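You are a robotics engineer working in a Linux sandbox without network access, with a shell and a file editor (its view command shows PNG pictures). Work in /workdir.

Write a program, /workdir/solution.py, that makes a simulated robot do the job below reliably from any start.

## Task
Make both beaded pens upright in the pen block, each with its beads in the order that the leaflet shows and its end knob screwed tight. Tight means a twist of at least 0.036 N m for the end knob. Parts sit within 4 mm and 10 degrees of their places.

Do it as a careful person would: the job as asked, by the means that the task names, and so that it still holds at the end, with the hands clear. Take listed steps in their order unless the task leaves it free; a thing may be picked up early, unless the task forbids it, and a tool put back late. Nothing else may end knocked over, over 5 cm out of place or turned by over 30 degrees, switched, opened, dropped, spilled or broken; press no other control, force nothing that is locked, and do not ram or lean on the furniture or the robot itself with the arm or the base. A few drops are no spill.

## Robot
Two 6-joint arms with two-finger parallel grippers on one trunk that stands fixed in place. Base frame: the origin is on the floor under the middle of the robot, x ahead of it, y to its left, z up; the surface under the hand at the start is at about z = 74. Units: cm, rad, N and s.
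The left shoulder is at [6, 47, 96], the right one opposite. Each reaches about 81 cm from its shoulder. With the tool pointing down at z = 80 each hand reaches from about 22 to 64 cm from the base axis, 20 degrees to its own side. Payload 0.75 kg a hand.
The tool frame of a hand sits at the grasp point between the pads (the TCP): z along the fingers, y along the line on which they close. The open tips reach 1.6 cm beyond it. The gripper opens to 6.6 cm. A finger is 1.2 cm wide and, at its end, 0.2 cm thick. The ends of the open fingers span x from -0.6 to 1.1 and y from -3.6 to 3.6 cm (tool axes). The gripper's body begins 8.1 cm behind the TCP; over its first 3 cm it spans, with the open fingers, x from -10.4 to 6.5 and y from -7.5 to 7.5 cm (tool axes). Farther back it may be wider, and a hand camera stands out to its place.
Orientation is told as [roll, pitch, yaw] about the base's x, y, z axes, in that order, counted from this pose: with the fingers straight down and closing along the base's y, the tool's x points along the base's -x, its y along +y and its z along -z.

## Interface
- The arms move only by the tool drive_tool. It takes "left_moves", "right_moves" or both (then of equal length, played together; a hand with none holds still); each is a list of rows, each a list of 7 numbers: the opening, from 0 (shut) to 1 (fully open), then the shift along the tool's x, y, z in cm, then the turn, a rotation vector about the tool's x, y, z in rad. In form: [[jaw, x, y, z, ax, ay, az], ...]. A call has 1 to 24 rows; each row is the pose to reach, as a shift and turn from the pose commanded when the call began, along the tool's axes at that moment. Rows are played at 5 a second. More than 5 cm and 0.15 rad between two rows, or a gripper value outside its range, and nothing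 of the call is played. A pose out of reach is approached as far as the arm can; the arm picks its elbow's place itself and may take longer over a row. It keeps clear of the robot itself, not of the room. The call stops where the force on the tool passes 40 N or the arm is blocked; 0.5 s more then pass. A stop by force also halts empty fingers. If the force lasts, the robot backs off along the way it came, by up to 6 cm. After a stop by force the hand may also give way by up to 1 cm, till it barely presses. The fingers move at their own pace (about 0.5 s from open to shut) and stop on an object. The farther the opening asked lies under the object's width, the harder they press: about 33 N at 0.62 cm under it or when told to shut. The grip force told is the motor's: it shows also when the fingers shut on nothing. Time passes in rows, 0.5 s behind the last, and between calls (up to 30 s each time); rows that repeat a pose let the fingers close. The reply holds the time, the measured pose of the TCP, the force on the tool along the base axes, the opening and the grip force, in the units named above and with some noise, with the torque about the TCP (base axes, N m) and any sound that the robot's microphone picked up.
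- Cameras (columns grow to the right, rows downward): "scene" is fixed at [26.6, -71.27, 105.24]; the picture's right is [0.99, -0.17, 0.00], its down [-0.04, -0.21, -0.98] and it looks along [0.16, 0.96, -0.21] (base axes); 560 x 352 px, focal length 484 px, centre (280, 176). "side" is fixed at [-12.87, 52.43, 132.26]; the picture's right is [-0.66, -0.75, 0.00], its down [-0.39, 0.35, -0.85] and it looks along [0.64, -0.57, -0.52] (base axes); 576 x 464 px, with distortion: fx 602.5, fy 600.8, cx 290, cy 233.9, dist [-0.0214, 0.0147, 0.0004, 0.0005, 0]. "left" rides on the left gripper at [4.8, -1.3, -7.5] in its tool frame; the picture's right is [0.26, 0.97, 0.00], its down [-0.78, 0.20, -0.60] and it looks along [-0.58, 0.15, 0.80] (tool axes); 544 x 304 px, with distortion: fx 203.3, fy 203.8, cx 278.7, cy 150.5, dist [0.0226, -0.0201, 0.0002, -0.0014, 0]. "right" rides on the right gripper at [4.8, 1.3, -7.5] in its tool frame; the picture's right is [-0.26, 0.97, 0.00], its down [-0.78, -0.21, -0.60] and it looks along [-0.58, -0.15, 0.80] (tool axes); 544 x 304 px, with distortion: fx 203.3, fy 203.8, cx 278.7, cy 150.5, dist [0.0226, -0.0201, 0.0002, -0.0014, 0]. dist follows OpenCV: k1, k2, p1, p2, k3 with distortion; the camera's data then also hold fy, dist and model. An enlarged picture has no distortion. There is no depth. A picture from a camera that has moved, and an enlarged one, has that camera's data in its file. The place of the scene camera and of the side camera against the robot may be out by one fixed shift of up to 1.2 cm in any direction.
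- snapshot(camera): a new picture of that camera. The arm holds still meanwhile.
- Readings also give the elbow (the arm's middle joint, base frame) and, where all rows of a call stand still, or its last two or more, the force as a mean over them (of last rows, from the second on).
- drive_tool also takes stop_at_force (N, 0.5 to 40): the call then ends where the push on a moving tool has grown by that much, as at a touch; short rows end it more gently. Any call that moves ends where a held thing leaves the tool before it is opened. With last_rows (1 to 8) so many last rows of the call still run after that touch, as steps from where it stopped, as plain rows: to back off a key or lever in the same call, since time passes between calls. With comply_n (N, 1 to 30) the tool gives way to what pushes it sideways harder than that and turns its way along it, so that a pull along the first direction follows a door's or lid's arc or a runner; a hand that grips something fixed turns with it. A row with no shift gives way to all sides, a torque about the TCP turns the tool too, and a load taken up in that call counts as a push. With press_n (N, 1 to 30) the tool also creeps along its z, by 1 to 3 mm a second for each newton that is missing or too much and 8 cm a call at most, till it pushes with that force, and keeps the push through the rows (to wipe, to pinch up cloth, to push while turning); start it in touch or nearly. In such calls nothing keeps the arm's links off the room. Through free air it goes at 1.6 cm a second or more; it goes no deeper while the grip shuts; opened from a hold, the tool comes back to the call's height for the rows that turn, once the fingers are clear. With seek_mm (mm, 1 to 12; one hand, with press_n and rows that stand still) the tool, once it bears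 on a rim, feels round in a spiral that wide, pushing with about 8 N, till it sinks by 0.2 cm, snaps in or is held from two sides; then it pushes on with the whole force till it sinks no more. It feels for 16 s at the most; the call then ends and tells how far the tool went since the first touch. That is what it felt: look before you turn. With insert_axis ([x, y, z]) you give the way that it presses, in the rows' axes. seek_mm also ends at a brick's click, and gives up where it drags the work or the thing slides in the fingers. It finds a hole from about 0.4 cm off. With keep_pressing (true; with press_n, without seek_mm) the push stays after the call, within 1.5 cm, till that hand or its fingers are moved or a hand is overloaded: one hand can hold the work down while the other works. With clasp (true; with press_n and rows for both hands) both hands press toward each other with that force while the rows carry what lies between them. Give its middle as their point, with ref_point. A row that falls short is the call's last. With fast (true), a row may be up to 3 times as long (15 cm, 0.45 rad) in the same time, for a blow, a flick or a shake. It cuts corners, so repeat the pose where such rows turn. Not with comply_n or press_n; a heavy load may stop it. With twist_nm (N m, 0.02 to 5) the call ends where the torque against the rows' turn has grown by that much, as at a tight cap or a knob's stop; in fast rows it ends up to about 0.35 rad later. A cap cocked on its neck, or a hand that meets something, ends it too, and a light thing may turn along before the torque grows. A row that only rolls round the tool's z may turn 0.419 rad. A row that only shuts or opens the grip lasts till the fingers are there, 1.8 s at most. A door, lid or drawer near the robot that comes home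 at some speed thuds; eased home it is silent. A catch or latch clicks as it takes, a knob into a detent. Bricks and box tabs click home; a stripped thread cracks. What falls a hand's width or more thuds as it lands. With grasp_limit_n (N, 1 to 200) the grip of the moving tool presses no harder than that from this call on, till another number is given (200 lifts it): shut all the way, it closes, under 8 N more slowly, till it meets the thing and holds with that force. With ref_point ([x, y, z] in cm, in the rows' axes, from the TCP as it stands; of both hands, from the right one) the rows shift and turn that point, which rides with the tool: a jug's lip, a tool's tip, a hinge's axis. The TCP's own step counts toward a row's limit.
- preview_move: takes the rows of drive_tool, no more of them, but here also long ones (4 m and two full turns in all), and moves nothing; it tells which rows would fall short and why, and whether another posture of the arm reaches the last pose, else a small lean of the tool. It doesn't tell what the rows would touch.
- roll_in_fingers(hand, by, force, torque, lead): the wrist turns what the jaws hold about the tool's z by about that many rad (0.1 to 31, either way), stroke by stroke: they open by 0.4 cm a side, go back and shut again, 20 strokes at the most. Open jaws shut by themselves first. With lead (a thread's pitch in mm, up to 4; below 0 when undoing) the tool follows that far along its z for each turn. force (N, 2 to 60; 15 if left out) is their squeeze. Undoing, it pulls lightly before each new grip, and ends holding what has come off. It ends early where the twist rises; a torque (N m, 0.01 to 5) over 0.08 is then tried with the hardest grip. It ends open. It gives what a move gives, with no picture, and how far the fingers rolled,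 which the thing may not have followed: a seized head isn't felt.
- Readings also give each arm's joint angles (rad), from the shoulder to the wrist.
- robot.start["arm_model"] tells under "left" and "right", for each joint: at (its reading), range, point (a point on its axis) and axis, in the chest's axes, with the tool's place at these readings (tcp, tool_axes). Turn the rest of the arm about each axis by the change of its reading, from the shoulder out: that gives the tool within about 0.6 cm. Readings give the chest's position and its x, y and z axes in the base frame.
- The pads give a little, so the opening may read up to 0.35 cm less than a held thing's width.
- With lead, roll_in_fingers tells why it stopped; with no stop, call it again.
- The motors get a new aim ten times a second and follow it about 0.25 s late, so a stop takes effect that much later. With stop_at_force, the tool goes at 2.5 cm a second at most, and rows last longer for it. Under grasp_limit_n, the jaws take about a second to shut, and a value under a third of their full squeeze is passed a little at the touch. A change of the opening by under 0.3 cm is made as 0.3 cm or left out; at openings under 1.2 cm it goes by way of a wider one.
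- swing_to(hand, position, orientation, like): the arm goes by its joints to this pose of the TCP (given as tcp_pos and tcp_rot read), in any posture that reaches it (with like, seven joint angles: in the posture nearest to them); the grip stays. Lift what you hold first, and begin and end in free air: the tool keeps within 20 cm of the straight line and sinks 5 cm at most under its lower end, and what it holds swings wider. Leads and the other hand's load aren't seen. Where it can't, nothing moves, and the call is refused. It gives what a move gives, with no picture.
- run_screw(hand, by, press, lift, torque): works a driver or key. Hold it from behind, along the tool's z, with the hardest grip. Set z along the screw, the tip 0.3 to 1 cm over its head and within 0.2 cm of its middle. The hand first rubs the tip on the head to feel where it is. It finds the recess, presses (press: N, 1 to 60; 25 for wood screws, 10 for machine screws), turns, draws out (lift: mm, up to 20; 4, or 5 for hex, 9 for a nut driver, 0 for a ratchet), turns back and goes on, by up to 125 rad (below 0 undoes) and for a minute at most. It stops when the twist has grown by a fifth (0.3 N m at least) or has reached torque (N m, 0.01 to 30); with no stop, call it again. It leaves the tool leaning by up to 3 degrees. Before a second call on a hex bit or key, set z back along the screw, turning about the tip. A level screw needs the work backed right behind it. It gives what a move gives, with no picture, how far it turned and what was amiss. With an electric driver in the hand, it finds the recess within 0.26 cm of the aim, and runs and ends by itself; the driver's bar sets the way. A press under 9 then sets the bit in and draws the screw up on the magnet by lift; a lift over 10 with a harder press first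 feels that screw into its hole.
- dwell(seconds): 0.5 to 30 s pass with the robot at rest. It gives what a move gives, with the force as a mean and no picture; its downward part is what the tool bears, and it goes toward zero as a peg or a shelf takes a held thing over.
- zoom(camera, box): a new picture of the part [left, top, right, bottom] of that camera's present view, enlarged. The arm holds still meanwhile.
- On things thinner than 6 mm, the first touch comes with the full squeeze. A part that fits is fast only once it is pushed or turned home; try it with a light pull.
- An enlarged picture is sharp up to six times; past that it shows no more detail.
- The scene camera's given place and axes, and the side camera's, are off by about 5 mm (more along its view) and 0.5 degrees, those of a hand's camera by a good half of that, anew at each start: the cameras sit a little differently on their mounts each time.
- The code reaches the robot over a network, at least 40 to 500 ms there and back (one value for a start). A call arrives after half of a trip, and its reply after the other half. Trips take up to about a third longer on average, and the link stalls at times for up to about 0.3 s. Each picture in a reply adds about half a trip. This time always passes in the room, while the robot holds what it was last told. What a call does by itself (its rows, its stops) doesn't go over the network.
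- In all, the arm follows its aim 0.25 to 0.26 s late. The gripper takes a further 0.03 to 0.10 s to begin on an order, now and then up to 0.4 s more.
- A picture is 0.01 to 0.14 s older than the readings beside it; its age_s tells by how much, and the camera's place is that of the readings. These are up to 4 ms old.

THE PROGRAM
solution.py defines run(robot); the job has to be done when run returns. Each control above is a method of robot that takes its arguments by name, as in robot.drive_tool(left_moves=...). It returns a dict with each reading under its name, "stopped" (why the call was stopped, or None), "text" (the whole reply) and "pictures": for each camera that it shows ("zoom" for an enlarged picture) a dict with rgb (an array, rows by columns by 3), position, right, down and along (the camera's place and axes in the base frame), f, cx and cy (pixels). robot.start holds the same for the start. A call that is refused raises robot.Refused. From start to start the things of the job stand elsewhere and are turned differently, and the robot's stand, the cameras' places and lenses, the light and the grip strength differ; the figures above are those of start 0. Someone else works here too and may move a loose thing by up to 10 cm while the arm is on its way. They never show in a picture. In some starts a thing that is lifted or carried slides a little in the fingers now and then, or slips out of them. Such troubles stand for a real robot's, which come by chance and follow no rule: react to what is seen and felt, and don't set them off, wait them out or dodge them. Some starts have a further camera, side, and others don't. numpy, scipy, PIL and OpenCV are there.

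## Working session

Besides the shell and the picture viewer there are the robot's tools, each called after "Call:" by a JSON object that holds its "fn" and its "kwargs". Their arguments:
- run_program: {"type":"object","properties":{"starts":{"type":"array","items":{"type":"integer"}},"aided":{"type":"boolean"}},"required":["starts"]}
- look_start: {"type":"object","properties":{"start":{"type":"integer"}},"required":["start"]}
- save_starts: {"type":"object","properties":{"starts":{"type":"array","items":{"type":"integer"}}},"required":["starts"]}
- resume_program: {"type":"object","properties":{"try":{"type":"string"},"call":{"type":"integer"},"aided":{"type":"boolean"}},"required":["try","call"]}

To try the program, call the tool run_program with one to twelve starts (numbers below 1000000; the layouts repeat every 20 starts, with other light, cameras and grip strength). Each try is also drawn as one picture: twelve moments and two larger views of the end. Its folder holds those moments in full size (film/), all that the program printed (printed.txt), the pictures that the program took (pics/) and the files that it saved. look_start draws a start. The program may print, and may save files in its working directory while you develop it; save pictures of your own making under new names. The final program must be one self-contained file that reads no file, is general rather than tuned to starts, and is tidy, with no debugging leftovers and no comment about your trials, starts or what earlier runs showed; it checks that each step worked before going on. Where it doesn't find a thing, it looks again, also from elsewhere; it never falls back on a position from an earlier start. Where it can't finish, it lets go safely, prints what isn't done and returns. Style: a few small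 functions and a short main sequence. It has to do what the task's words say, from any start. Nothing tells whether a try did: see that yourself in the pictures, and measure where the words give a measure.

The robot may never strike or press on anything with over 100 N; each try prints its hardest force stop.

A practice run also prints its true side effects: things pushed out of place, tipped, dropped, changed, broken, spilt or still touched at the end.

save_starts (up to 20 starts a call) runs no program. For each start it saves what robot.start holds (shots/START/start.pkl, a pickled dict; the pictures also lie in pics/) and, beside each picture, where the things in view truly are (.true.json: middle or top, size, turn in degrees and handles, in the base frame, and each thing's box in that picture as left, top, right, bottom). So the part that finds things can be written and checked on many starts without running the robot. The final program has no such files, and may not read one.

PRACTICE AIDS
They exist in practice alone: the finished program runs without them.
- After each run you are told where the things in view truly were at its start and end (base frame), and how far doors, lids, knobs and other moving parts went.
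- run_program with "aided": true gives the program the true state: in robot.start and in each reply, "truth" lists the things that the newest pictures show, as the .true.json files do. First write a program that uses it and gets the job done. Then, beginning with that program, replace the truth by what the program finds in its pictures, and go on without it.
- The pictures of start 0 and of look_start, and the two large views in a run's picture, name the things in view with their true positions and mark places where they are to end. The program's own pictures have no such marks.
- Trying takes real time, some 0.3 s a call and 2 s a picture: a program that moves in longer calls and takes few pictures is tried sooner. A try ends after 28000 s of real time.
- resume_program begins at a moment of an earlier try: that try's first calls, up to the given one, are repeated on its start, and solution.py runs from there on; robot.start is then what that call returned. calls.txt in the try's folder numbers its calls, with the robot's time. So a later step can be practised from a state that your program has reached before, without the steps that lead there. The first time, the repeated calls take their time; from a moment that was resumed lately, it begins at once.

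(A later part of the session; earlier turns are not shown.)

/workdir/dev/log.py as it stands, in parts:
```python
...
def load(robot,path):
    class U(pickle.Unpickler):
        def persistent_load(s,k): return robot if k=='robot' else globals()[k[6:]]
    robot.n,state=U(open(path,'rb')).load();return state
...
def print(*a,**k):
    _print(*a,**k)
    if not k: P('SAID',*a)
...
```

Call:
{"fn": "run_program", "kwargs": {"starts": [74,75,76,77,78,79,80,81,82,83]}}

```text
start 74: the program ran to its end; ended at 1704 s after 910 calls; force stops 0; side effects: none; picture: runs/073_start74/film.png
truly, at the start (base frame, cm): pen block middle [41.3, 0.8, 75.9], turned 3.0 degrees; round bead middle [57.6, -21.8, 74.7], turned 101.0 degrees; spacer bead middle [40.9, -12.4, 75.8], turned -90.0 degrees; large bead middle [33.6, -25.2, 75.0], turned 13.0 degrees; faceted bead middle [57.4, -6.1, 74.7], turned -168.0 degrees; round bead middle [52.5, -17.2, 75.6], turned -77.0 degrees; pen blank middle [45.2, 26.3, 76.2], turned -90.0 degrees; faceted bead middle [34.2, -8.1, 74.7], turned 14.0 degrees; round bead middle [60.7, -5.0, 74.7], turned 179.0 degrees; large bead middle [60.1, 10.5, 75.0], turned 27.0 degrees; spacer bead middle [50.9, -12.4, 75.8], turned -90.0 degrees; round bead middle [37.2, -14.4, 75.6], turned -177.0 degrees; pen blank middle [45.2, 20.7, 76.2], turned -90.0 degrees; end knob middle [36.5, 13.0, 74.7], turned 39.0 degrees; end knob middle [52.8, 1.0, 74.7], turned -94.0 degrees; bead board middle [45.9, -15.0, 74.9], turned -90.0 degrees
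truly, at the end (base frame, cm): pen block middle [41.3, 1.0, 75.9], turned 3.0 degrees; round bead middle [45.3, 1.2, 83.9], turned 100.0 degrees; spacer bead middle [37.4, 0.9, 88.5], turned -152.0 degrees; large bead middle [45.3, 1.2, 86.5], turned -28.0 degrees; faceted bead middle [45.3, 1.3, 88.2], turned 173.0 degrees; round bead middle [45.3, 1.3, 89.6], turned -7.0 degrees; pen blank middle [45.3, 1.2, 82.7], turned 2.0 degrees; faceted bead middle [37.3, 0.9, 83.9], turned -23.0 degrees; round bead middle [37.4, 0.9, 85.4], turned -83.0 degrees; large bead middle [37.4, 0.9, 87.0], turned 57.0 degrees; spacer bead middle [45.3, 1.2, 85.1], turned -26.0 degrees; round bead middle [37.4, 0.9, 89.6], turned -43.0 degrees; pen blank middle [37.3, 0.9, 82.7], turned -17.0 degrees; end knob middle [45.3, 1.2, 91.0], turned 109.0 degrees; end knob middle [37.3, 0.9, 91.0], turned 6.0 degrees; spacer ring middle [32.4, 36.5, 75.0], turned -90.0 degrees
The pink pen is made.
The teal pen is made.

start 75: the program ran to its end; ended at 1627 s after 857 calls; force stops 0; side effects: none; picture: runs/073_start75/film.png
truly, at the start (base frame, cm): pen block middle [53.9, -4.6, 75.9], turned 34.0 degrees; round bead middle [43.0, -2.3, 74.7], turned 124.0 degrees; spacer bead middle [40.9, -22.4, 75.8], turned -90.0 degrees; large bead middle [34.0, -2.6, 75.0], turned -119.0 degrees; faceted bead middle [59.4, -31.8, 74.7], turned 101.0 degrees; round bead middle [41.5, -8.3, 74.7], turned 128.0 degrees; pen blank middle [33.8, 10.7, 76.2], turned -74.0 degrees; faceted bead middle [29.6, -30.9, 74.7], turned 17.0 degrees; round bead middle [34.4, -17.8, 74.7], turned -32.0 degrees; large bead middle [40.3, -12.8, 75.0], turned 117.0 degrees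; spacer bead middle [50.9, -22.4, 75.8], turned -90.0 degrees; round bead middle [47.5, -32.1, 74.7], turned 76.0 degrees; pen blank middle [35.3, 5.3, 76.2], turned -74.0 degrees; end knob middle [46.0, 9.9, 74.7], turned -13.0 degrees; end knob middle [38.7, -16.7, 74.7], turned -5.0 degrees; pen rest middle [37.5, 8.9, 75.0], turned -74.0 degrees
truly, at the end (base frame, cm): pen block middle [53.8, -4.6, 75.9], turned 34.0 degrees; round bead middle [57.0, -2.4, 83.9], turned 169.0 degrees; spacer bead middle [50.4, -6.8, 88.5], turned -17.0 degrees; large bead middle [57.0, -2.4, 86.5], turned 180.0 degrees; faceted bead middle [57.0, -2.4, 88.2], turned -170.0 degrees; round bead middle [57.0, -2.4, 89.6], turned -170.0 degrees; pen blank middle [57.0, -2.4, 82.7], turned 16.0 degrees; faceted bead middle [50.4, -6.8, 83.9], turned 109.0 degrees; round bead middle [50.4, -6.8, 85.4], turned 24.0 degrees; large bead middle [50.4, -6.8, 87.0], turned 113.0 degrees; spacer bead middle [57.0, -2.4, 85.1], turned -101.0 degrees; round bead middle [50.4, -6.8, 89.6], turned 165.0 degrees; pen blank middle [50.4, -6.8, 82.7], turned 23.0 degrees; end knob middle [50.4, -6.8, 91.0], turned -153.0 degrees; end knob middle [57.0, -2.3, 91.0], turned 161.0 degrees; spacer ring middle [32.4, 26.5, 75.0], turned -90.0 degrees
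the fingers did not close on the yellow bead
The pink pen is made.
The teal pen is made.

start 76: the program ran to its end; ended at 1896 s after 1071 calls; force stops 0; side effects: none; picture: runs/073_start76/film.png
truly, at the start (base frame, cm): pen block middle [47.7, 3.2, 75.9], turned -96.0 degrees; round bead middle [36.5, 6.0, 74.7], turned -169.0 degrees; spacer bead middle [40.9, -12.4, 75.8], turned -90.0 degrees; large bead middle [54.8, 0.1, 75.0], turned 120.0 degrees; faceted bead middle [60.4, -21.1, 74.7], turned 120.0 degrees; round bead middle [37.6, 0.3, 74.7], turned 1.0 degrees; pen blank middle [37.0, 21.0, 76.2], turned -89.0 degrees; faceted bead middle [29.2, 4.9, 74.7], turned 19.0 degrees; round bead middle [39.2, -4.1, 74.7], turned 34.0 degrees; large bead middle [48.9, -21.6, 75.0], turned 27.0 degrees; spacer bead middle [50.9, -12.4, 75.8], turned -90.0 degrees; round bead middle [50.8, -8.3, 74.7], turned -140.0 degrees; pen blank middle [37.0, 15.4, 76.2], turned -89.0 degrees; end knob middle [57.4, 28.2, 74.7], turned -8.0 degrees; end knob middle [28.5, -2.0, 74.7], turned -167.0 degrees; bead board middle [45.9, -15.0, 74.9], turned -90.0 degrees
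truly, at the end (base frame, cm): pen block middle [47.7, 3.3, 75.9], turned -96.0 degrees; round bead middle [48.1, 7.3, 83.9], turned 131.0 degrees; spacer bead middle [47.2, -0.7, 88.5], turned -41.0 degrees; large bead middle [48.1, 7.4, 86.5], turned 102.0 degrees; faceted bead middle [48.1, 7.3, 88.2], turned -168.0 degrees; round bead middle [48.1, 7.3, 89.6], turned 45.0 degrees; pen blank middle [48.1, 7.3, 82.7], turned -2.0 degrees; faceted bead middle [47.2, -0.7, 83.9], turned 102.0 degrees; round bead middle [47.2, -0.7, 85.4], turned -40.0 degrees; large bead middle [47.2, -0.7, 87.0], turned -40.0 degrees; spacer bead middle [48.1, 7.3, 85.1], turned -150.0 degrees; round bead middle [47.2, -0.7, 89.6], turned -179.0 degrees; pen blank middle [47.2, -0.6, 82.7], turned 39.0 degrees; end knob middle [47.2, -0.6, 91.0], turned 52.0 degrees; end knob middle [48.1, 7.4, 91.0], turned 72.0 degrees; spacer ring middle [32.4, 36.5, 75.0], turned -90.0 degrees
the pink pen does not go into its hole
The pink pen is made.
The teal pen is made.

start 77: the program ran to its end; ended at 2313 s after 1131 calls; force stops 0; side effects: none; picture: runs/073_start77/film.png
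truly, at the start (base frame, cm): pen block middle [34.8, 4.0, 75.9], turned 5.0 degrees; round bead middle [55.5, 3.2, 74.7], turned 61.0 degrees; spacer bead middle [41.2, -13.1, 75.8], turned -92.0 degrees; large bead middle [45.6, 1.8, 75.0], turned -90.0 degrees; faceted bead middle [51.4, -9.6, 74.7], turned 158.0 degrees; round bead middle [32.1, -6.0, 74.7], turned 44.0 degrees; pen blank middle [44.4, 26.8, 76.2], turned -94.0 degrees; faceted bead middle [50.2, 0.9, 74.7], turned -138.0 degrees; round bead middle [46.2, -18.0, 76.1], turned 34.0 degrees; large bead middle [30.3, -15.1, 75.0], turned -58.0 degrees; spacer bead middle [51.2, -13.4, 75.8], turned -92.0 degrees; round bead middle [38.5, -2.6, 74.7], turned 98.0 degrees; pen blank middle [44.1, 21.2, 76.2], turned -94.0 degrees; end knob middle [44.4, 14.1, 74.7], turned 22.0 degrees; end knob middle [48.2, 2.0, 74.7], turned -87.0 degrees; bead board middle [46.2, -15.8, 74.9], turned -92.0 degrees
truly, at the end (base frame, cm): pen block middle [32.3, 5.9, 75.9], turned 31.0 degrees; round bead middle [35.8, 8.0, 83.9], turned -30.0 degrees; spacer bead middle [28.8, 4.0, 88.5], turned 18.0 degrees; large bead middle [35.8, 8.0, 86.5], turned 173.0 degrees; faceted bead middle [35.7, 8.0, 88.2], turned 151.0 degrees; round bead middle [35.7, 8.0, 89.6], turned -29.0 degrees; pen blank middle [35.8, 8.0, 82.7], turned 105.0 degrees; faceted bead middle [28.8, 3.9, 83.9], turned -79.0 degrees; round bead middle [28.8, 3.9, 85.4], turned 157.0 degrees; large bead middle [28.8, 4.0, 87.0], turned 176.0 degrees; spacer bead middle [35.8, 8.0, 85.1], turned -100.0 degrees; round bead middle [28.8, 4.0, 89.6], turned 153.0 degrees; pen blank middle [28.8, 3.9, 82.7], turned 25.0 degrees; end knob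 middle [28.8, 4.0, 91.0], turned -99.0 degrees; end knob middle [35.8, 8.0, 91.0], turned -161.0 degrees; spacer ring middle [32.4, 36.5, 75.0], turned -90.0 degrees
the pink pen does not go into its hole
the blue bead has left the fingers
The pink pen is made.
The teal pen is made.

start 78: the program ran to its end; ended at 1474 s after 918 calls; force stops 0; side effects: none; picture: runs/073_start78/film.png
truly, at the start (base frame, cm): pen block middle [51.8, 4.1, 75.9], turned 88.0 degrees; round bead middle [44.3, 9.5, 74.7], turned -127.0 degrees; spacer bead middle [40.9, -12.4, 75.8], turned -90.0 degrees; large bead middle [54.2, 15.4, 75.0], turned 75.0 degrees; faceted bead middle [36.7, -7.0, 74.7], turned 126.0 degrees; round bead middle [42.0, -7.3, 74.7], turned 113.0 degrees; pen blank middle [44.7, 28.1, 76.2], turned -77.0 degrees; faceted bead middle [57.6, -6.5, 74.7], turned -93.0 degrees; round bead middle [29.9, -22.3, 74.7], turned 42.0 degrees; large bead middle [39.6, -23.4, 75.0], turned 92.0 degrees; spacer bead middle [50.9, -12.4, 75.8], turned -90.0 degrees; round bead middle [63.2, -22.0, 74.7], turned 10.0 degrees; pen blank middle [45.9, 22.7, 76.2], turned -77.0 degrees; end knob middle [29.1, 4.2, 74.7], turned 162.0 degrees; end knob middle [39.2, 7.5, 74.7], turned -97.0 degrees; spacer ring middle [32.4, 36.5, 75.0], turned -90.0 degrees
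truly, at the end (base frame, cm): pen block middle [51.5, 4.2, 75.9], turned 88.0 degrees; round bead middle [51.7, 8.2, 83.9], turned -158.0 degrees; spacer bead middle [51.2, 0.3, 88.5], turned -7.0 degrees; large bead middle [51.7, 8.2, 86.5], turned 86.0 degrees; faceted bead middle [51.7, 8.2, 88.2], turned 145.0 degrees; round bead middle [51.7, 8.2, 89.6], turned 107.0 degrees; pen blank middle [51.7, 8.2, 82.7], turned 6.0 degrees; faceted bead middle [51.2, 0.3, 83.9], turned -118.0 degrees; round bead middle [51.3, 0.3, 85.4], turned -84.0 degrees; large bead middle [51.2, 0.3, 87.0], turned -146.0 degrees; spacer bead middle [51.7, 8.2, 85.1], turned -139.0 degrees; round bead middle [51.2, 0.3, 89.6], turned 78.0 degrees; pen blank middle [51.3, 0.3, 82.7], turned 57.0 degrees; end knob middle [51.7, 8.2, 91.0], turned -2.0 degrees; end knob middle [51.2, 0.3, 91.0], turned -145.0 degrees; spacer ring middle [32.4, 36.5, 75.0], turned -90.0 degrees
The pink pen is made.
The teal pen is made.

start 79: the program ran to its end; ended at 1625 s after 843 calls; force stops 0; side effects: none; picture: runs/073_start79/film.png
truly, at the start (base frame, cm): pen block middle [49.4, 2.4, 75.9], turned 6.0 degrees; round bead middle [53.2, -5.9, 74.7], turned 98.0 degrees; spacer bead middle [41.9, -16.4, 75.8], turned -91.0 degrees; large bead middle [57.8, -7.4, 75.0], turned 118.0 degrees; faceted bead middle [34.8, -15.5, 75.6], turned -79.0 degrees; round bead middle [37.7, -24.9, 74.7], turned -110.0 degrees; pen blank middle [43.1, 22.2, 76.2], turned -74.0 degrees; faceted bead middle [30.7, -24.3, 74.7], turned 154.0 degrees; round bead middle [56.1, -25.4, 74.7], turned 128.0 degrees; large bead middle [34.6, -7.6, 75.0], turned 158.0 degrees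; spacer bead middle [51.9, -16.6, 75.8], turned -91.0 degrees; round bead middle [35.6, -20.5, 75.6], turned -162.0 degrees; pen blank middle [44.6, 16.8, 76.2], turned -74.0 degrees; end knob middle [33.3, -1.7, 74.7], turned -21.0 degrees; end knob middle [39.8, -7.6, 74.7], turned -88.0 degrees; bead board middle [46.8, -19.1, 74.9], turned -91.0 degrees
truly, at the end (base frame, cm): pen block middle [49.2, 2.7, 75.9], turned 7.0 degrees; round bead middle [53.2, 3.1, 83.9], turned 86.0 degrees; spacer bead middle [45.3, 2.0, 88.5], turned -173.0 degrees; large bead middle [53.2, 3.1, 86.5], turned 155.0 degrees; faceted bead middle [53.2, 3.1, 88.2], turned 17.0 degrees; round bead middle [53.2, 3.2, 89.6], turned -156.0 degrees; pen blank middle [53.2, 3.2, 82.7], turned 4.0 degrees; faceted bead middle [45.2, 2.1, 83.9], turned -102.0 degrees; round bead middle [45.3, 2.1, 85.4], turned 98.0 degrees; large bead middle [45.3, 2.0, 87.0], turned -121.0 degrees; spacer bead middle [53.2, 3.1, 85.1], turned -4.0 degrees; round bead middle [45.3, 2.0, 89.6], turned -30.0 degrees; pen blank middle [45.2, 2.1, 82.7], turned -7.0 degrees; end knob middle [45.2, 2.0, 91.0], turned -83.0 degrees; end knob middle [53.2, 3.2, 91.0], turned 131.0 degrees; spacer ring middle [32.4, 31.5, 75.0], turned -90.0 degrees
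The pink pen is made.
The teal pen is made.

start 80: the program ran to its end; ended at 1961 s after 1147 calls; force stops 0; side effects: none; picture: runs/073_start80/film.png
truly, at the start (base frame, cm): pen block middle [53.7, 4.7, 75.9], turned 89.0 degrees; round bead middle [42.9, -4.3, 74.7], turned -89.0 degrees; spacer bead middle [38.3, -11.9, 75.8], turned -93.0 degrees; large bead middle [41.1, 8.9, 75.0], turned 40.0 degrees; faceted bead middle [52.2, -8.2, 74.9], turned 162.0 degrees; round bead middle [58.3, -4.9, 74.7], turned -77.0 degrees; pen blank middle [37.4, 23.5, 76.2], turned -84.0 degrees; faceted bead middle [57.0, -14.9, 74.7], turned 14.0 degrees; round bead middle [44.7, -18.4, 75.6], turned 156.0 degrees; large bead middle [35.8, 11.9, 75.0], turned -59.0 degrees; spacer bead middle [48.3, -12.4, 75.8], turned -93.0 degrees; round bead middle [36.7, 5.2, 74.7], turned -139.0 degrees; pen blank middle [38.0, 18.0, 76.2], turned -84.0 degrees; end knob middle [54.0, 16.0, 74.7], turned 14.0 degrees; end knob middle [45.9, 9.0, 74.7], turned -143.0 degrees; bead board middle [43.2, -14.7, 74.9], turned -93.0 degrees
truly, at the end (base frame, cm): pen block middle [53.4, 4.9, 75.9], turned 91.0 degrees; round bead middle [53.3, 8.9, 83.9], turned -41.0 degrees; spacer bead middle [53.4, 0.9, 88.5], turned -46.0 degrees; large bead middle [53.3, 8.9, 86.5], turned 41.0 degrees; faceted bead middle [53.3, 8.9, 88.2], turned -77.0 degrees; round bead middle [53.4, 8.9, 89.6], turned 124.0 degrees; pen blank middle [53.3, 8.9, 82.7], turned 63.0 degrees; faceted bead middle [53.4, 0.9, 83.9], turned 59.0 degrees; round bead middle [53.4, 0.9, 85.4], turned 66.0 degrees; large bead middle [53.4, 0.9, 87.0], turned -178.0 degrees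; spacer bead middle [53.3, 8.9, 85.1], turned -102.0 degrees; round bead middle [53.4, 0.9, 89.6], turned -82.0 degrees; pen blank middle [53.4, 0.9, 82.7], turned 46.0 degrees; end knob middle [53.3, 8.9, 91.0], turned -122.0 degrees; end knob middle [53.4, 0.9, 91.0], turned 5.0 degrees; spacer ring middle [32.4, 36.5, 75.0], turned -90.0 degrees
the fingers did not close on the orange bead
The pink pen is made.
The teal pen is made.

start 81: the program ran to its end; ended at 1814 s after 973 calls; force stops 0; side effects: none; picture: runs/073_start81/film.png
truly, at the start (base frame, cm): pen block middle [49.6, -1.6, 75.9], turned -84.0 degrees; round bead middle [41.9, -14.0, 74.8], turned 128.0 degrees; spacer bead middle [40.9, -17.4, 75.8], turned -90.0 degrees; large bead middle [62.0, -18.5, 75.0], turned -34.0 degrees; faceted bead middle [58.2, -4.6, 74.7], turned 36.0 degrees; round bead middle [28.5, -23.0, 74.7], turned -114.0 degrees; pen blank middle [42.1, 21.0, 76.2], turned -84.0 degrees; faceted bead middle [57.6, -8.7, 74.7], turned -86.0 degrees; round bead middle [35.5, -23.1, 76.0], turned 95.0 degrees; large bead middle [38.1, -7.5, 75.0], turned -3.0 degrees; spacer bead middle [50.9, -17.4, 75.8], turned -90.0 degrees; round bead middle [63.7, -25.9, 74.7], turned -79.0 degrees; pen blank middle [42.7, 15.5, 76.2], turned -84.0 degrees; end knob middle [30.8, -10.9, 74.7], turned -61.0 degrees; end knob middle [35.3, -1.7, 74.7], turned 40.0 degrees; bead board middle [45.9, -20.0, 74.9], turned -90.0 degrees
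truly, at the end (base frame, cm): pen block middle [49.6, -1.7, 75.9], turned -84.0 degrees; round bead middle [49.2, 2.4, 83.9], turned 99.0 degrees; spacer bead middle [50.1, -5.8, 88.5], turned -34.0 degrees; large bead middle [49.2, 2.4, 86.5], turned -138.0 degrees; faceted bead middle [49.2, 2.3, 88.2], turned -22.0 degrees; round bead middle [49.1, 2.3, 89.6], turned 157.0 degrees; pen blank middle [49.2, 2.4, 82.7], turned 54.0 degrees; faceted bead middle [50.0, -5.7, 83.9], turned 159.0 degrees; round bead middle [50.1, -5.7, 85.4], turned -166.0 degrees; large bead middle [50.1, -5.8, 87.0], turned -7.0 degrees; spacer bead middle [49.2, 2.3, 85.1], turned -170.0 degrees; round bead middle [50.1, -5.8, 89.6], turned -164.0 degrees; pen blank middle [50.0, -5.7, 82.7], turned -6.0 degrees; end knob middle [49.1, 2.4, 91.0], turned 47.0 degrees; end knob middle [50.0, -5.8, 91.0], turned -79.0 degrees; spacer ring middle [32.4, 31.5, 75.0], turned -90.0 degrees
the pink pen does not go into its hole
The pink pen is made.
The teal pen is made.

start 82: the program ran to its end; ended at 1572 s after 928 calls; force stops 0; side effects: none; picture: runs/073_start82/film.png
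truly, at the start (base frame, cm): pen block middle [56.5, 3.9, 75.9], turned 102.0 degrees; round bead middle [56.4, -12.6, 74.7], turned -101.0 degrees; spacer bead middle [40.9, -17.4, 75.8], turned -90.0 degrees; large bead middle [31.9, -16.3, 75.0], turned -21.0 degrees; faceted bead middle [53.1, -26.9, 74.7], turned 128.0 degrees; round bead middle [42.9, 3.2, 74.7], turned 156.0 degrees; pen blank middle [36.0, 18.9, 76.2], turned -104.0 degrees; faceted bead middle [47.6, -8.3, 74.7], turned 13.0 degrees; round bead middle [61.0, -21.8, 74.7], turned 127.0 degrees; large bead middle [41.3, -10.5, 75.0], turned 71.0 degrees; spacer bead middle [50.9, -17.4, 75.8], turned -90.0 degrees; round bead middle [31.0, -27.0, 74.7], turned 79.0 degrees; pen blank middle [34.6, 13.5, 76.2], turned -104.0 degrees; end knob middle [31.1, 0.5, 74.7], turned -120.0 degrees; end knob middle [48.5, -1.2, 74.7], turned -89.0 degrees; bead board middle [45.9, -20.0, 74.9], turned -90.0 degrees
truly, at the end (base frame, cm): pen block middle [56.3, 3.9, 75.9], turned 102.0 degrees; round bead middle [55.3, 7.9, 83.9], turned -83.0 degrees; spacer bead middle [57.0, -0.1, 88.5], turned -163.0 degrees; large bead middle [55.3, 7.9, 86.5], turned -116.0 degrees; faceted bead middle [55.3, 7.9, 88.2], turned 104.0 degrees; round bead middle [55.2, 7.9, 89.6], turned -158.0 degrees; pen blank middle [55.3, 7.9, 82.7], turned 14.0 degrees; faceted bead middle [57.0, -0.1, 83.9], turned 69.0 degrees; round bead middle [57.0, 0.0, 85.4], turned 105.0 degrees; large bead middle [57.0, -0.1, 87.0], turned 1.0 degrees; spacer bead middle [55.3, 7.9, 85.1], turned -122.0 degrees; round bead middle [57.0, -0.1, 89.6], turned -41.0 degrees; pen blank middle [57.0, -0.1, 82.7], turned 45.0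 degrees; end knob middle [55.3, 8.0, 91.0], turned 174.0 degrees; end knob middle [57.0, -0.1, 91.0], turned 152.0 degrees; spacer ring middle [32.4, 31.5, 75.0], turned -90.0 degrees
The pink pen is made.
The teal pen is made.

start 83: the program ran to its end; ended at 1896 s after 1022 calls; force stops 0; side effects: none; picture: runs/073_start83/film.png
truly, at the start (base frame, cm): pen block middle [55.8, 15.2, 75.9], turned -89.0 degrees; round bead middle [31.7, -6.4, 74.7], turned -152.0 degrees; spacer bead middle [40.9, -12.4, 75.8], turned -90.0 degrees; large bead middle [35.5, -5.0, 75.0], turned 174.0 degrees; faceted bead middle [31.2, -15.0, 74.7], turned 178.0 degrees; round bead middle [52.1, -2.1, 74.7], turned 12.0 degrees; pen blank middle [37.9, 23.8, 76.2], turned -101.0 degrees; faceted bead middle [60.6, -7.6, 74.7], turned 85.0 degrees; round bead middle [54.3, 3.1, 74.7], turned 118.0 degrees; large bead middle [44.4, -23.7, 75.0], turned -170.0 degrees; spacer bead middle [50.9, -12.4, 75.8], turned -90.0 degrees; round bead middle [48.5, 3.0, 74.7], turned 118.0 degrees; pen blank middle [36.8, 18.3, 76.2], turned -101.0 degrees; end knob middle [45.5, 9.5, 74.7], turned -99.0 degrees; end knob middle [39.5, 11.6, 74.7], turned -43.0 degrees; bead board middle [45.9, -15.0, 74.9], turned -90.0 degrees
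truly, at the end (base frame, cm): pen block middle [55.9, 15.2, 75.9], turned -90.0 degrees; round bead middle [55.9, 19.2, 83.9], turned -133.0 degrees; spacer bead middle [55.8, 11.1, 88.5], turned -46.0 degrees; large bead middle [55.9, 19.2, 86.5], turned 179.0 degrees; faceted bead middle [55.9, 19.2, 88.2], turned 116.0 degrees; round bead middle [55.9, 19.2, 89.6], turned -39.0 degrees; pen blank middle [55.8, 19.2, 82.7], turned 80.0 degrees; faceted bead middle [55.8, 11.1, 83.9], turned -65.0 degrees; round bead middle [55.8, 11.1, 85.4], turned 125.0 degrees; large bead middle [55.8, 11.1, 87.0], turned -11.0 degrees; spacer bead middle [55.8, 19.2, 85.1], turned 71.0 degrees; round bead middle [55.8, 11.1, 89.6], turned 115.0 degrees; pen blank middle [55.8, 11.2, 82.7], turned 71.0 degrees; end knob middle [55.8, 11.1, 91.0], turned 81.0 degrees; end knob middle [55.8, 19.2, 91.0], turned -159.0 degrees; spacer ring middle [32.4, 36.5, 75.0], turned -90.0 degrees
The pink pen is made.
The teal pen is made.
```

View /workdir/runs/073_start77/film.png

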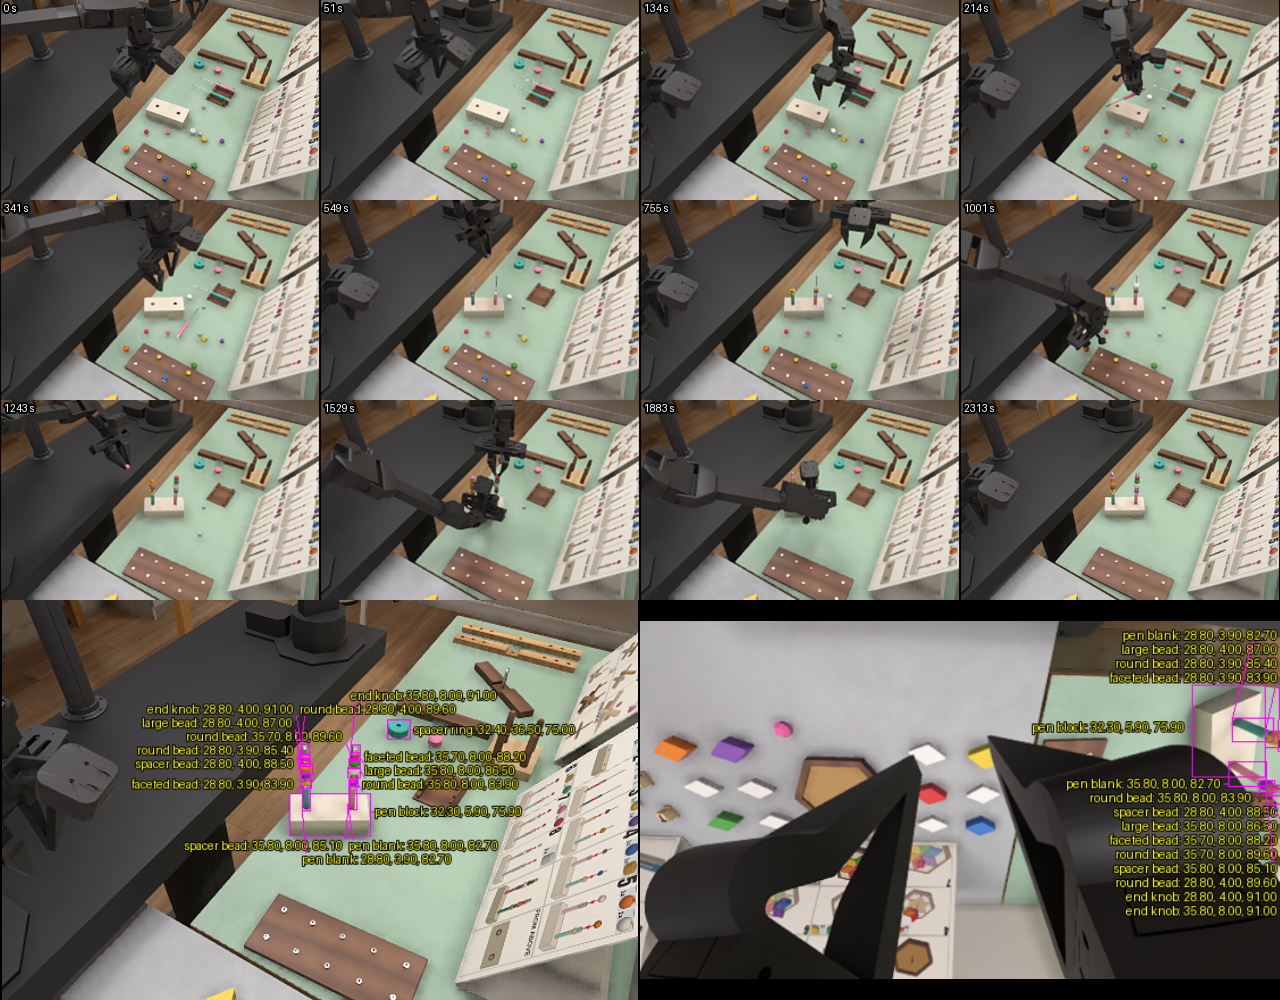

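```bash
cd /workdir; ls runs/073_start77/film; ls runs/073_start77/pics/*.png | wc -l; grep -n "bench.home\|self.home\|def move_block\|def level_with_block\|uncover" solution.py; sed -n '/^def find_hole/,/^def level_with_block/p' solution.py; grep -n -A16 "def move_block" solution.py; grep -n -A32 "def look_around" solution.py
```

```text
00_0s.png
01_51s.png
02_134s.png
03_214s.png
04_341s.png
05_549s.png
06_755s.png
07_1001s.png
08_1243s.png
09_1529s.png
10_1883s.png
11_2313s.png
269
1052:        self.home = None        # the block as it stood before it was drawn aside
1085:    def move_block(self, centre):
1492:            uncover(bench, part)
1652:def level_with_block(bench):
1945:def uncover(bench, part):
1956:    bench.home = bench.home or Block('block', bench.block.centre, bench.block.axes)
1962:    for _ in range(4 if bench.home else 0):
1963:        shifts = {pen: bench.home.hole(pen) - bench.block.hole(pen) for pen in bench.pens}
def find_hole(bench, arm, pen):
    hole = bench.block.hole(pen)
    views = bench.two_looks(arm, hole, 2.2, .45)
    centre, axes, _ = fit(views, HOLE, hole, np.eye(3), [.6, .6, .3], 0)
    if scores(views, HOLE, centre, axes).min() < .4:
        raise Trouble(f'the hole for the {pen} is not where it was')
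    bench.move_block(bench.block.centre + (centre - hole) * [1, 1, 0])
    return centre


def insert(bench, arm, pen):
    """Stands the pen in a hand in its hole."""
    hole = find_hole(bench, arm, pen)
    check_pen_hold(arm)
    stand = hole + (PEN_END - SUNK) * UP
    axes = best_upright(bench.room(), arm, [stand, stand + 5 * UP], 2.4)
    travel(bench.room(), arm, arm.reach(stand + 6 * UP - axes @ arm.hold[0], axes), rest=2)
    check_pen_hold(arm)
    axes = righting(axes @ arm.hold[1][:, 2]) @ axes
    place = stand - axes @ arm.hold[0]
    come_down(arm, arm.hold[0] - PEN_END * arm.hold[1][:, 2], place + SUNK * UP, axes, SUNK - .15, force=5, slack=.2)
    if arm.carried()[0][2] > stand[2] + .8:
        raise Trouble(f'the {pen} does not go into its hole')
    pen.standing = True
    leave_standing(bench, arm)


def leave_standing(bench, arm):
    """Lets go of a pen in its hole, and sees that it stands there."""
    pen, hole = arm.held, bench.block.hole(arm.held)
    arm.release(3.2)
    back_off(bench, arm)
    view = peek(bench.room(), arm, pen.point(-2.5), 3.5, 1.15)
    stand = np.append(pen.centre[:2], bench.block.stand(pen)[2])
    if fit([view], pen.shape(), stand, pen.axes, [.2, .2, .3], [.04, .04, 0])[2] < .3:
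        raise Trouble(f'the {pen} does not stand in its hole')
    bench.move_block(bench.block.centre + (pen.point(SUNK - PEN_END) - hole) * [.5, .5, 0])


def size_up(bench, arm, pen):
    """Pictures of a pen in the block from two sides, and its centre and axes."""
    arm.opening = 6.6
    views = bench.two_looks(arm, bench.on_pen(pen, 3), 7, 1.1)
    return views, *fit(views, pen.whole(), *bench.pose_of(pen), [.3, .3, .1], [.04, .04, 0])[:2]


def inspect(bench, pen):
    """Looks at a pen in the block; gives how many beads show in their places, from the barrel up, and its lean."""
    views, centre, axes = size_up(bench, bench.nearest(pen.centre), pen)
    beads = [Thing(name, centre + pen.seat(k) * axes[:, 2], axes) for k, name in enumerate(pen.beads)]
    shown = [max(filled(view, bead) for view in views) > .2 for bead in beads]
    return (shown + [False]).index(False), axes[:, 2] * [1, 1, 0]


def stand_pen(bench, pen):
    """Stands a pen in its hole if it lies; beads that it has lost meanwhile count as loose again."""
    for _ in range(3):
        if not pen.standing:
            examine_pen(bench, choose_for_pen(bench, pen)[0], pen)
            arm, place, axes, bed = choose_for_pen(bench, pen)
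            pick(bench, arm, pen, place, axes, 2.6)
            pen.has_lain = True
            if bed:
                check_pen_hold(arm)
                lay_down(bench, arm, bed)
            else:
                insert(bench, arm, pen)
    if not pen.standing:
        raise Trouble(f'there is no way to take the {pen} to its hole')
    if pen.has_lain and pen.beads and not pen.capped:
        count = inspect(bench, pen)[0]
        bench.loose += [Thing(name) for name in pen.beads[count:]]
        del pen.beads[count:]
    pen.has_lain = False


def level_with_block(bench):
1085:    def move_block(self, centre):
1086-        self.block.centre = centre
1087-        for pen in self.pens:
1088-            if pen.standing:
1089-                pen.centre, pen.axes = self.block.stand(pen), np.eye(3)
1090-
1091-    def nearest(self, point):
1092-        return self.arms[int(point[1] < 0)]
1093-
1094-    def lookout(self, arm, x, y, z, heading, lean):
1095-        return arm.joints_for(np.array([x, arm.side * y, z], float), attitude(-arm.side * heading, lean))
1096-
1097-    def park(self, *arms):
1098-        for arm in arms:
1099-            if np.abs(arm.q - self.lookout(arm, *PARK)).max() > .1:
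1100-                travel(self.room(), arm, self.lookout(arm, *PARK))
1101-
1125:    def look_around(self):
1126-        """Finds the things of the job that are in no hand, and maps all else; gives the pictures."""
1127-        views = self.survey()
1128-        if not self.calibrated:
1129-            points = calibrate(self.arms, views)
1130-            self.tall, self.calibrated = np.maximum(self.tall, slopes(points[points[:, 2] > TABLE + 4.5])), True
1131-            self.find_mat(views)
1132-        self.take_stock(views)
1133-        return views
1134-
1135-    def take_stock(self, views):
1136-        self.find_block(views)
1137-        for part in self.loose:
1138-            part.centre, part.axes = None, np.eye(3)
1139-        held = [arm.held for arm in self.arms]
1140-        for pen in self.pens:
1141-            if pen not in held:
1142-                self.find_pen(views, pen)
1143-        for part in self.loose:
1144-            if part not in held:
1145-                part.centre = next(iter(self.find_loose(views, part)), None)
1146-                part.last = part.centre if part.last is None else part.last
1147-        self.map_rest(views)
1148-
1149-    def find_mat(self, views):
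1150-        ground = np.log(mosaic(views, TABLE) + 10)
1151-        tint = ground[..., ::2] - ground[..., 1:2]
1152-        middle = (slice(*np.searchsorted(XS, [32, 60])), slice(*np.searchsorted(YS, [-10, 20])))
1153-        self.mat = (np.abs(tint - np.median(tint[middle], (0, 1))).max(2) < .06).astype(np.float32)
1154-        self.front = XS[np.argmax(self.mat[:, middle[1]].mean(1) > .6)]
1155-
1156-    def find_block(self, views):
1157-        """Keeps what is known of the block from close up, unless it has been moved."""
```

```bash
cd /workdir; awk '$2>130 && $2<345' runs/073_start77/calls.txt | awk '{printf "%s@%s:%s ", $1,$2,substr($4,1,2)}'; echo; ls runs/073_start77/pics/*.png | sed 's/.*\///' | sort -n | sed -n 20,75p | tr '\n' ' '; cat runs/073_start77/pics/$(ls runs/073_start77/pics | grep json | sort -n | sed -n 40p) | head -c 600
```

```text
54@134.0:dr 55@134.3:zo 56@139.4:dr 57@139.8:zo 58@143.9:dr 59@144.3:zo 60@152.3:dr 61@154.7:dr 62@156.4:dr 63@157.7:dr 64@159.0:dr 65@160.3:dr 66@161.6:dr 67@162.9:dr 68@164.1:dr 69@166.0:dr 70@171.8:dr 71@174.8:dr 72@176.3:dr 73@177.6:dr 74@178.9:dr 75@180.2:dr 76@181.5:dr 77@183.3:dr 78@186.3:dr 79@186.7:zo 80@191.0:dr 81@191.3:zo 82@196.3:dr 83@198.0:dr 84@199.3:dr 85@200.6:dr 86@201.9:dr 87@203.2:dr 88@204.4:dr 89@206.3:dr 90@209.7:dr 91@210.0:zo 92@214.4:dr 93@214.7:zo 94@215.4:zo 95@221.8:dr 96@224.2:dr 97@224.6:zo 98@226.7:dr 99@228.7:dr 100@232.7:dr 101@233.1:zo 102@237.2:dr 103@237.5:zo 104@238.2:zo 105@244.5:dr 106@244.9:zo 107@247.7:dr 108@249.0:dr 109@250.3:dr 110@251.6:dr 111@252.9:dr 112@254.2:dr 113@255.5:dr 114@256.8:dr 115@258.1:dr 116@259.4:dr 117@260.7:dr 118@262.0:dr 119@265.6:dr 120@268.8:dr 121@269.1:zo 122@275.2:dr 123@275.6:sn 124@278.5:dr 125@278.8:sn 126@281.5:dr 127@281.9:sn 128@285.4:dr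 129@285.7:sn 130@289.6:dr 131@290.0:sn 132@292.9:dr 133@293.2:sn 134@296.5:dr 135@296.9:sn 136@299.8:dr 137@300.1:sn 138@303.0:dr 139@303.4:sn 140@307.1:dr 141@307.4:sn 142@310.9:dr 143@311.3:sn 144@314.6:dr 145@314.9:sn 146@317.4:dr 147@320.1:dr 148@320.5:sn 149@323.4:dr 150@323.7:sn 151@326.4:dr 152@326.8:sn 153@330.3:dr 154@330.6:sn 155@334.5:dr 156@334.9:sn 157@337.8:dr 158@338.1:sn 159@341.4:dr 160@341.8:sn 161@344.6:dr 
043_right.png 046_right.png 048_right.png 051_right.png 053_right.png 056_right.png 058_right.png 061_right.png 063_right.png 068_zoom.png 071_zoom.png 073_zoom.png 076_zoom.png 100_zoom.png 102_zoom.png 114_zoom.png 117_zoom.png 118_zoom.png 121_zoom.png 126_zoom.png 128_zoom.png 129_zoom.png 132_zoom.png 148_zoom.png 151_left.png 153_left.png 155_left.png 157_left.png 159_left.png 162_left.png 164_left.png 166_left.png 168_left.png 171_left.png 173_left.png 175_left.png 178_right.png 181_right.png 183_right.png 185_right.png 187_right.png 189_right.png 192_right.png 194_right.png 196_right.png 198_right.png 200_right.png 203_right.png 206_zoom.png 208_zoom.png 219_zoom.png 221_zoom.png 222_zoom.png 225_zoom.png 243_zoom.png 246_zoom.png {"position": [42.94, 2.63, 91.98], "right": [0.0108, -0.9991, -0.0423], "down": [-0.8137, -0.0334, 0.5804], "along": [-0.5812, 0.0281, -0.8133], "f": 909.3, "cx": 341.3, "cy": 511.2, "age_s": 0.05}
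```

```bash
cd /workdir; sed -n '/^def come_down/,/^def bring_forward/p' solution.py; sed -n '/^def lay_down/,/^def find_hole/p' solution.py; grep -n -A16 "def find_block" solution.py; grep -n -A32 "^class Block" solution.py
```

```text
def come_down(arm, point, place, axes, below=0.0, **options):
    """Brings a point of the tool straight down to where it is at a pose, or below; tells whether nothing held it up."""
    arm.follow([arm.reach(place + 1.5 * UP, axes)], pace=1)
    return arm.sink(point, place + axes @ point, below, **options)


def touch_down(arm, place, axes):
    if not come_down(arm, FINGERTIP, place, axes, slack=.2) and arm.pose()[0][2] > place[2] + .5:
        raise Trouble(f'the {arm.name} hand has met something on its way down')


def grasp(arm, thing):
    """Shuts the fingers on a thing, which centres it between them."""
    opening = arm.opening
    arm.grip(0, SQUEEZE)
    if arm.shut or arm.width > opening - .3:
        raise Trouble(f'the fingers did not close on the {thing}')
    arm.take(thing, thing.centre, thing.axes)
    arm.hold[0][1] = 0


def straddle(bench, arm, place, axes, opening):
    """Brings the open fingers down on both sides of a thing."""
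    arm.opening = opening
    travel(bench.room(), bench.use(arm), arm.reach(place + 3.5 * UP, axes))
    touch_down(arm, place, axes)


def pick(bench, arm, thing, place, axes, opening):
    straddle(bench, arm, place, axes, opening)
    grasp(arm, thing)
    arm.glide(arm.pose()[0] + 3.2 * UP, axes)


def is_wedged(part):
    """Tells whether a part hangs on a peg of the board; only the spacers sit loosely on theirs."""
    return part.name != 'gold' and .25 < part.bottom() - BOARD < 1.2


def ease_off(bench, arm, part, place, axes):
    """Gets a wedged part off its peg and onto the mat with a light, deep grip and a push; a pull lifts the board."""
    place, foot = place - (part.bottom() - BOARD - .1) * UP, np.append(part.centre[:2], BOARD)
    straddle(bench, arm, place, axes, gape(part))
    arm.grip(0, 7)
    for rise in (-.4, 1, 2, 3.2):
        with contextlib.suppress(Slipped):      # it may be just the peg that leaves the fingers
            arm.glide(place + rise * UP, axes, touching=True)
    if arm.shut:
        raise Trouble(f'the {part} has left the fingers')
    peg, _, score = fit([arm.look(foot, 3)], PEG, foot, np.eye(3), [.6, .6, 0], 0)
    if score > .25 and norm(peg - foot) < 1.7:
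        point = arm.pose()[0] + axes @ BEAD_PAD
        arm.take(part, *fit_loose([arm.look(point, 1.8)], part.name, point))
        put_away(bench, arm)
    else:
        arm.glide(place, axes, touching=True)
        arm.grip(gape(part))
        arm.glide(place + 3.5 * UP, axes, touching=True)


def back_off(bench, arm):
    """Takes a hand clear of its work, and opens it unless it holds something."""
    if arm.held and arm.shut:
        arm.release(3.2)
    elif not arm.held and not arm.opening:
        arm.grip(3.2)
    place, axes = arm.pose()
    ends = [bench.on_pen(pen, PEN_END) for pen in bench.pens if pen is not arm.held]
    ends = [end[2] + 4.5 for end in ends if norm((end - place)[:2]) < 3]
    rise = max([4 * (place[2] < 90), *(ends - place[2])])
    if rise > 1:
        way = UP - 5 * axes[:, 2] if ends and not arm.held and axes[2, 2] > -.5 else rise * UP
        arm.glide(place + way, axes, pace=1.2, short=True, rest=2, touching=True)


def put_down(bench, arm, spot):
    """Sets the bead or knob in a hand on the mat, as nearly upright as the hand can."""
    part, room = arm.held, bench.room()
    bore = arm.hold[1][:, 2]
    axes = np.vstack([GRASPS, *(about(2, HEADINGS) @ righting(sign * bore) for sign in (1, -1))])
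    askew = tilts(part, axes, bore)
    height = TABLE + .08 + np.where(askew < .15, HALF[part.name], RADIUS[part.name])
    places = np.c_[np.tile(spot, (len(axes), 1)), height] - axes @ arm.hold[0]
    places = above_floor(places, axes, TABLE, gape(part))
    cost = room.cost(arm, places, axes, gape(part)) + 10 * askew ** 2
    place, axes = places[cost.argmin()], axes[cost.argmin()]
    travel(room, arm, arm.reach(place + 3.5 * UP, axes))
    touch_down(arm, place, axes)
    arm.release(gape(part) + .4)
    arm.glide(place + 4 * UP, axes)
    part.axes = np.eye(3)


def fetch(bench, part, onward, aside=False):
    """Takes a part up for some work, by way of a free spot if it lies askew or out of the way; gives the arm.

    With aside, it is only taken to such a spot.
    """
    plan = functools.partial(choose, bench, part, onward, aside)
    for tried in range(9):
        looked = locate(bench, part, plan)
        arm, place, axes, spot = plan()
        if arm is None:
            uncover(bench, part)
        elif arm is looked and is_wedged(part) and tried < 4:
            ease_off(bench, arm, part, place, axes)
        elif arm is looked:
            pick(bench, arm, part, place, axes, gape(part))
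            if spot is not None:
                put_down(bench, arm, spot)
            if spot is None or aside:
                return arm
    raise Trouble(f'there is no way to take the {part} upright')


def bring_forward(bench, part):
def lay_down(bench, arm, bed=None):
    """Lays the pen in a hand on a bed, or on the handiest one."""
    pen, room = arm.held, bench.room()
    choice = [bed] if bed else sorted(beds(bench, room), key=lambda b: pen_grasps(room, arm, *b)[2].mean())
    centre, heading = first(choice, f'room for the {pen}')
    axes = attitude(heading, np.arcsin(arm.hold[1][2, 2]) + .05 * bool(pen.beads))
    place = centre + (.1 + .35 * bool(pen.beads)) * UP - axes @ arm.hold[0]
    place = above_floor(place[None], axes[None], TABLE, 2.4)[0]
    travel(room, bench.use(arm), arm.reach(place + 4 * UP, axes))
    touch_down(arm, place, axes)
    arm.release(2.4)
    arm.glide(place + 4 * UP, axes)


def find_hole(bench, arm, pen):
1156:    def find_block(self, views):
1157-        """Keeps what is known of the block from close up, unless it has been moved."""
1158-        score, centre, axes = find_oblong(coloured(views, 'white', BLOCK_TOP - .1), 14, 6.6, (-4, 4))
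1159-        if score < .3:
1160-            raise Trouble('the pen block is not to be seen')
1161-        before = self.block.axes[:, 0] if any(pen.standing for pen in self.pens) else (0, 1, 0)
1162-        self.block.axes = axes @ about(2, np.pi * (axes[:, 0] @ before < 0))
1163-        moved = self.block.centre is None or norm(centre - self.block.centre[:2]) > .5
1164-        self.move_block(np.append(centre, BLOCK_TOP) if moved else self.block.centre)
1165-
1166-    def find_pen(self, views, pen):
1167-        """Finds the barrel of a lying pen, either way round; if there is none, the pen is looked for in its hole."""
1168-        slim = {z: cv2.morphologyEx(coloured(views, pen.name, z), cv2.MORPH_TOPHAT, disc(1.2))
1169-                for z in (TABLE + 2.2, TABLE + .8)}
1170-        score, barrel, axes, z = max(((*find_oblong(slim[z], 6.7, 1.0), z) for z in slim), key=lambda f: f[0])
1171-        pen.standing = bool(score < .5)
1172-        pen.axes = np.eye(3) if pen.standing else axes @ about(2, np.pi * (axes[0, 0] < 0)) @ about(1, -np.pi / 2)
847:class Block(Thing):
848-    """The pen block, with its centre on its top and x along its holes."""
849-
850-    def pieces(self):
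851-        return [lattice([-7, 7], [-3.3, 3.3], [-3.8, 0])]
852-
853-    def hole(self, pen):
854-        return self.centre + (4 if pen.name == 'pink' else -4) * self.axes[:, 0]
855-
856-    def stand(self, pen):
857-        """The centre of a pen that stands upright in its hole."""
858-        return self.hole(pen) + (PEN_END - SUNK) * UP
859-
860-    def finished(self, pens):
861-        """Some pens as they will stand in it."""
862-        return [Pen(pen.name, self.stand(pen), beads=LEAFLET[pen.name]) for pen in pens]
863-
864-    def drawn(self, pen, shift):
865-        """The block after the hole of a pen has been shifted, which the rest follows like a trailer."""
866-        hole = self.hole(pen)
867-        back = unit(self.centre - hole)
868-        trail = unit(10.5 * back - shift)
869-        return Block(self.name, hole + shift + 4 * trail, about(2, bearing(trail) - bearing(back)) @ self.axes)
870-
871-
872-class Pen(Thing):
873-    """A pen, with z toward the end of its rod."""
874-
875-    def __init__(self, name, centre=None, axes=np.eye(3), beads=()):
876-        super().__init__(name, centre, axes)
877-        self.beads = list(beads)
878-        self.standing = self.has_lain = self.capped = self.closed = False
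879-
```

```bash
cd /workdir; cat > dev/_m2.py <<'E'
import glob, cv2, numpy as np, sys, json
d=sys.argv[1]; lo,hi=int(sys.argv[2]),int(sys.argv[3])
f=[p for p in sorted(glob.glob(f'runs/{d}/pics/*.png'), key=lambda p:int(p.split('/')[-1].split('_')[0])) if lo<=int(p.split('/')[-1].split('_')[0])<=hi]
ims=[]
for p in f:
    j=json.load(open(p[:-3]+'json')); print(p.split('/')[-1], j['position'], j['along'])
    im=cv2.resize(cv2.imread(p),(544,304)); cv2.putText(im,p.split('/')[-1],(4,16),0,.5,(0,0,255),1); ims.append(im)
for p in sys.argv[4:]:
    im=cv2.imread(f'runs/{d}/film/{p}'); ims.append(cv2.resize(im,(544,304)))
while len(ims)%3: ims.append(ims[0]*0)
cv2.imwrite('m_77.png',np.vstack([np.hstack(ims[i:i+3]) for i in range(0,len(ims),3)]))
E
dev/py dev/_m2.py 073_start77 114 148 03_214s.png 04_341s.png
```

```text
114_zoom.png [36.71, 11.9, 91.13] [0.4887, -0.6339, -0.5995]
117_zoom.png [31.34, 2.4, 91.27] [0.6494, 0.4888, -0.5826]
118_zoom.png [31.34, 2.4, 91.27] [0.6494, 0.4889, -0.5825]
121_zoom.png [39.22, 13.0, 84.81] [-0.0675, -0.9154, 0.3969]
126_zoom.png [44.3, 12.8, 90.88] [-0.1843, -0.8598, -0.4763]
128_zoom.png [42.94, 2.63, 91.98] [-0.5812, 0.0281, -0.8133]
129_zoom.png [42.92, 2.61, 91.97] [-0.5814, 0.0287, -0.8131]
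132_zoom.png [38.02, 14.02, 87.94] [0.0461, -0.9863, -0.1583]
148_zoom.png [41.68, 19.66, 87.91] [0.0966, -0.9942, -0.0474]
```

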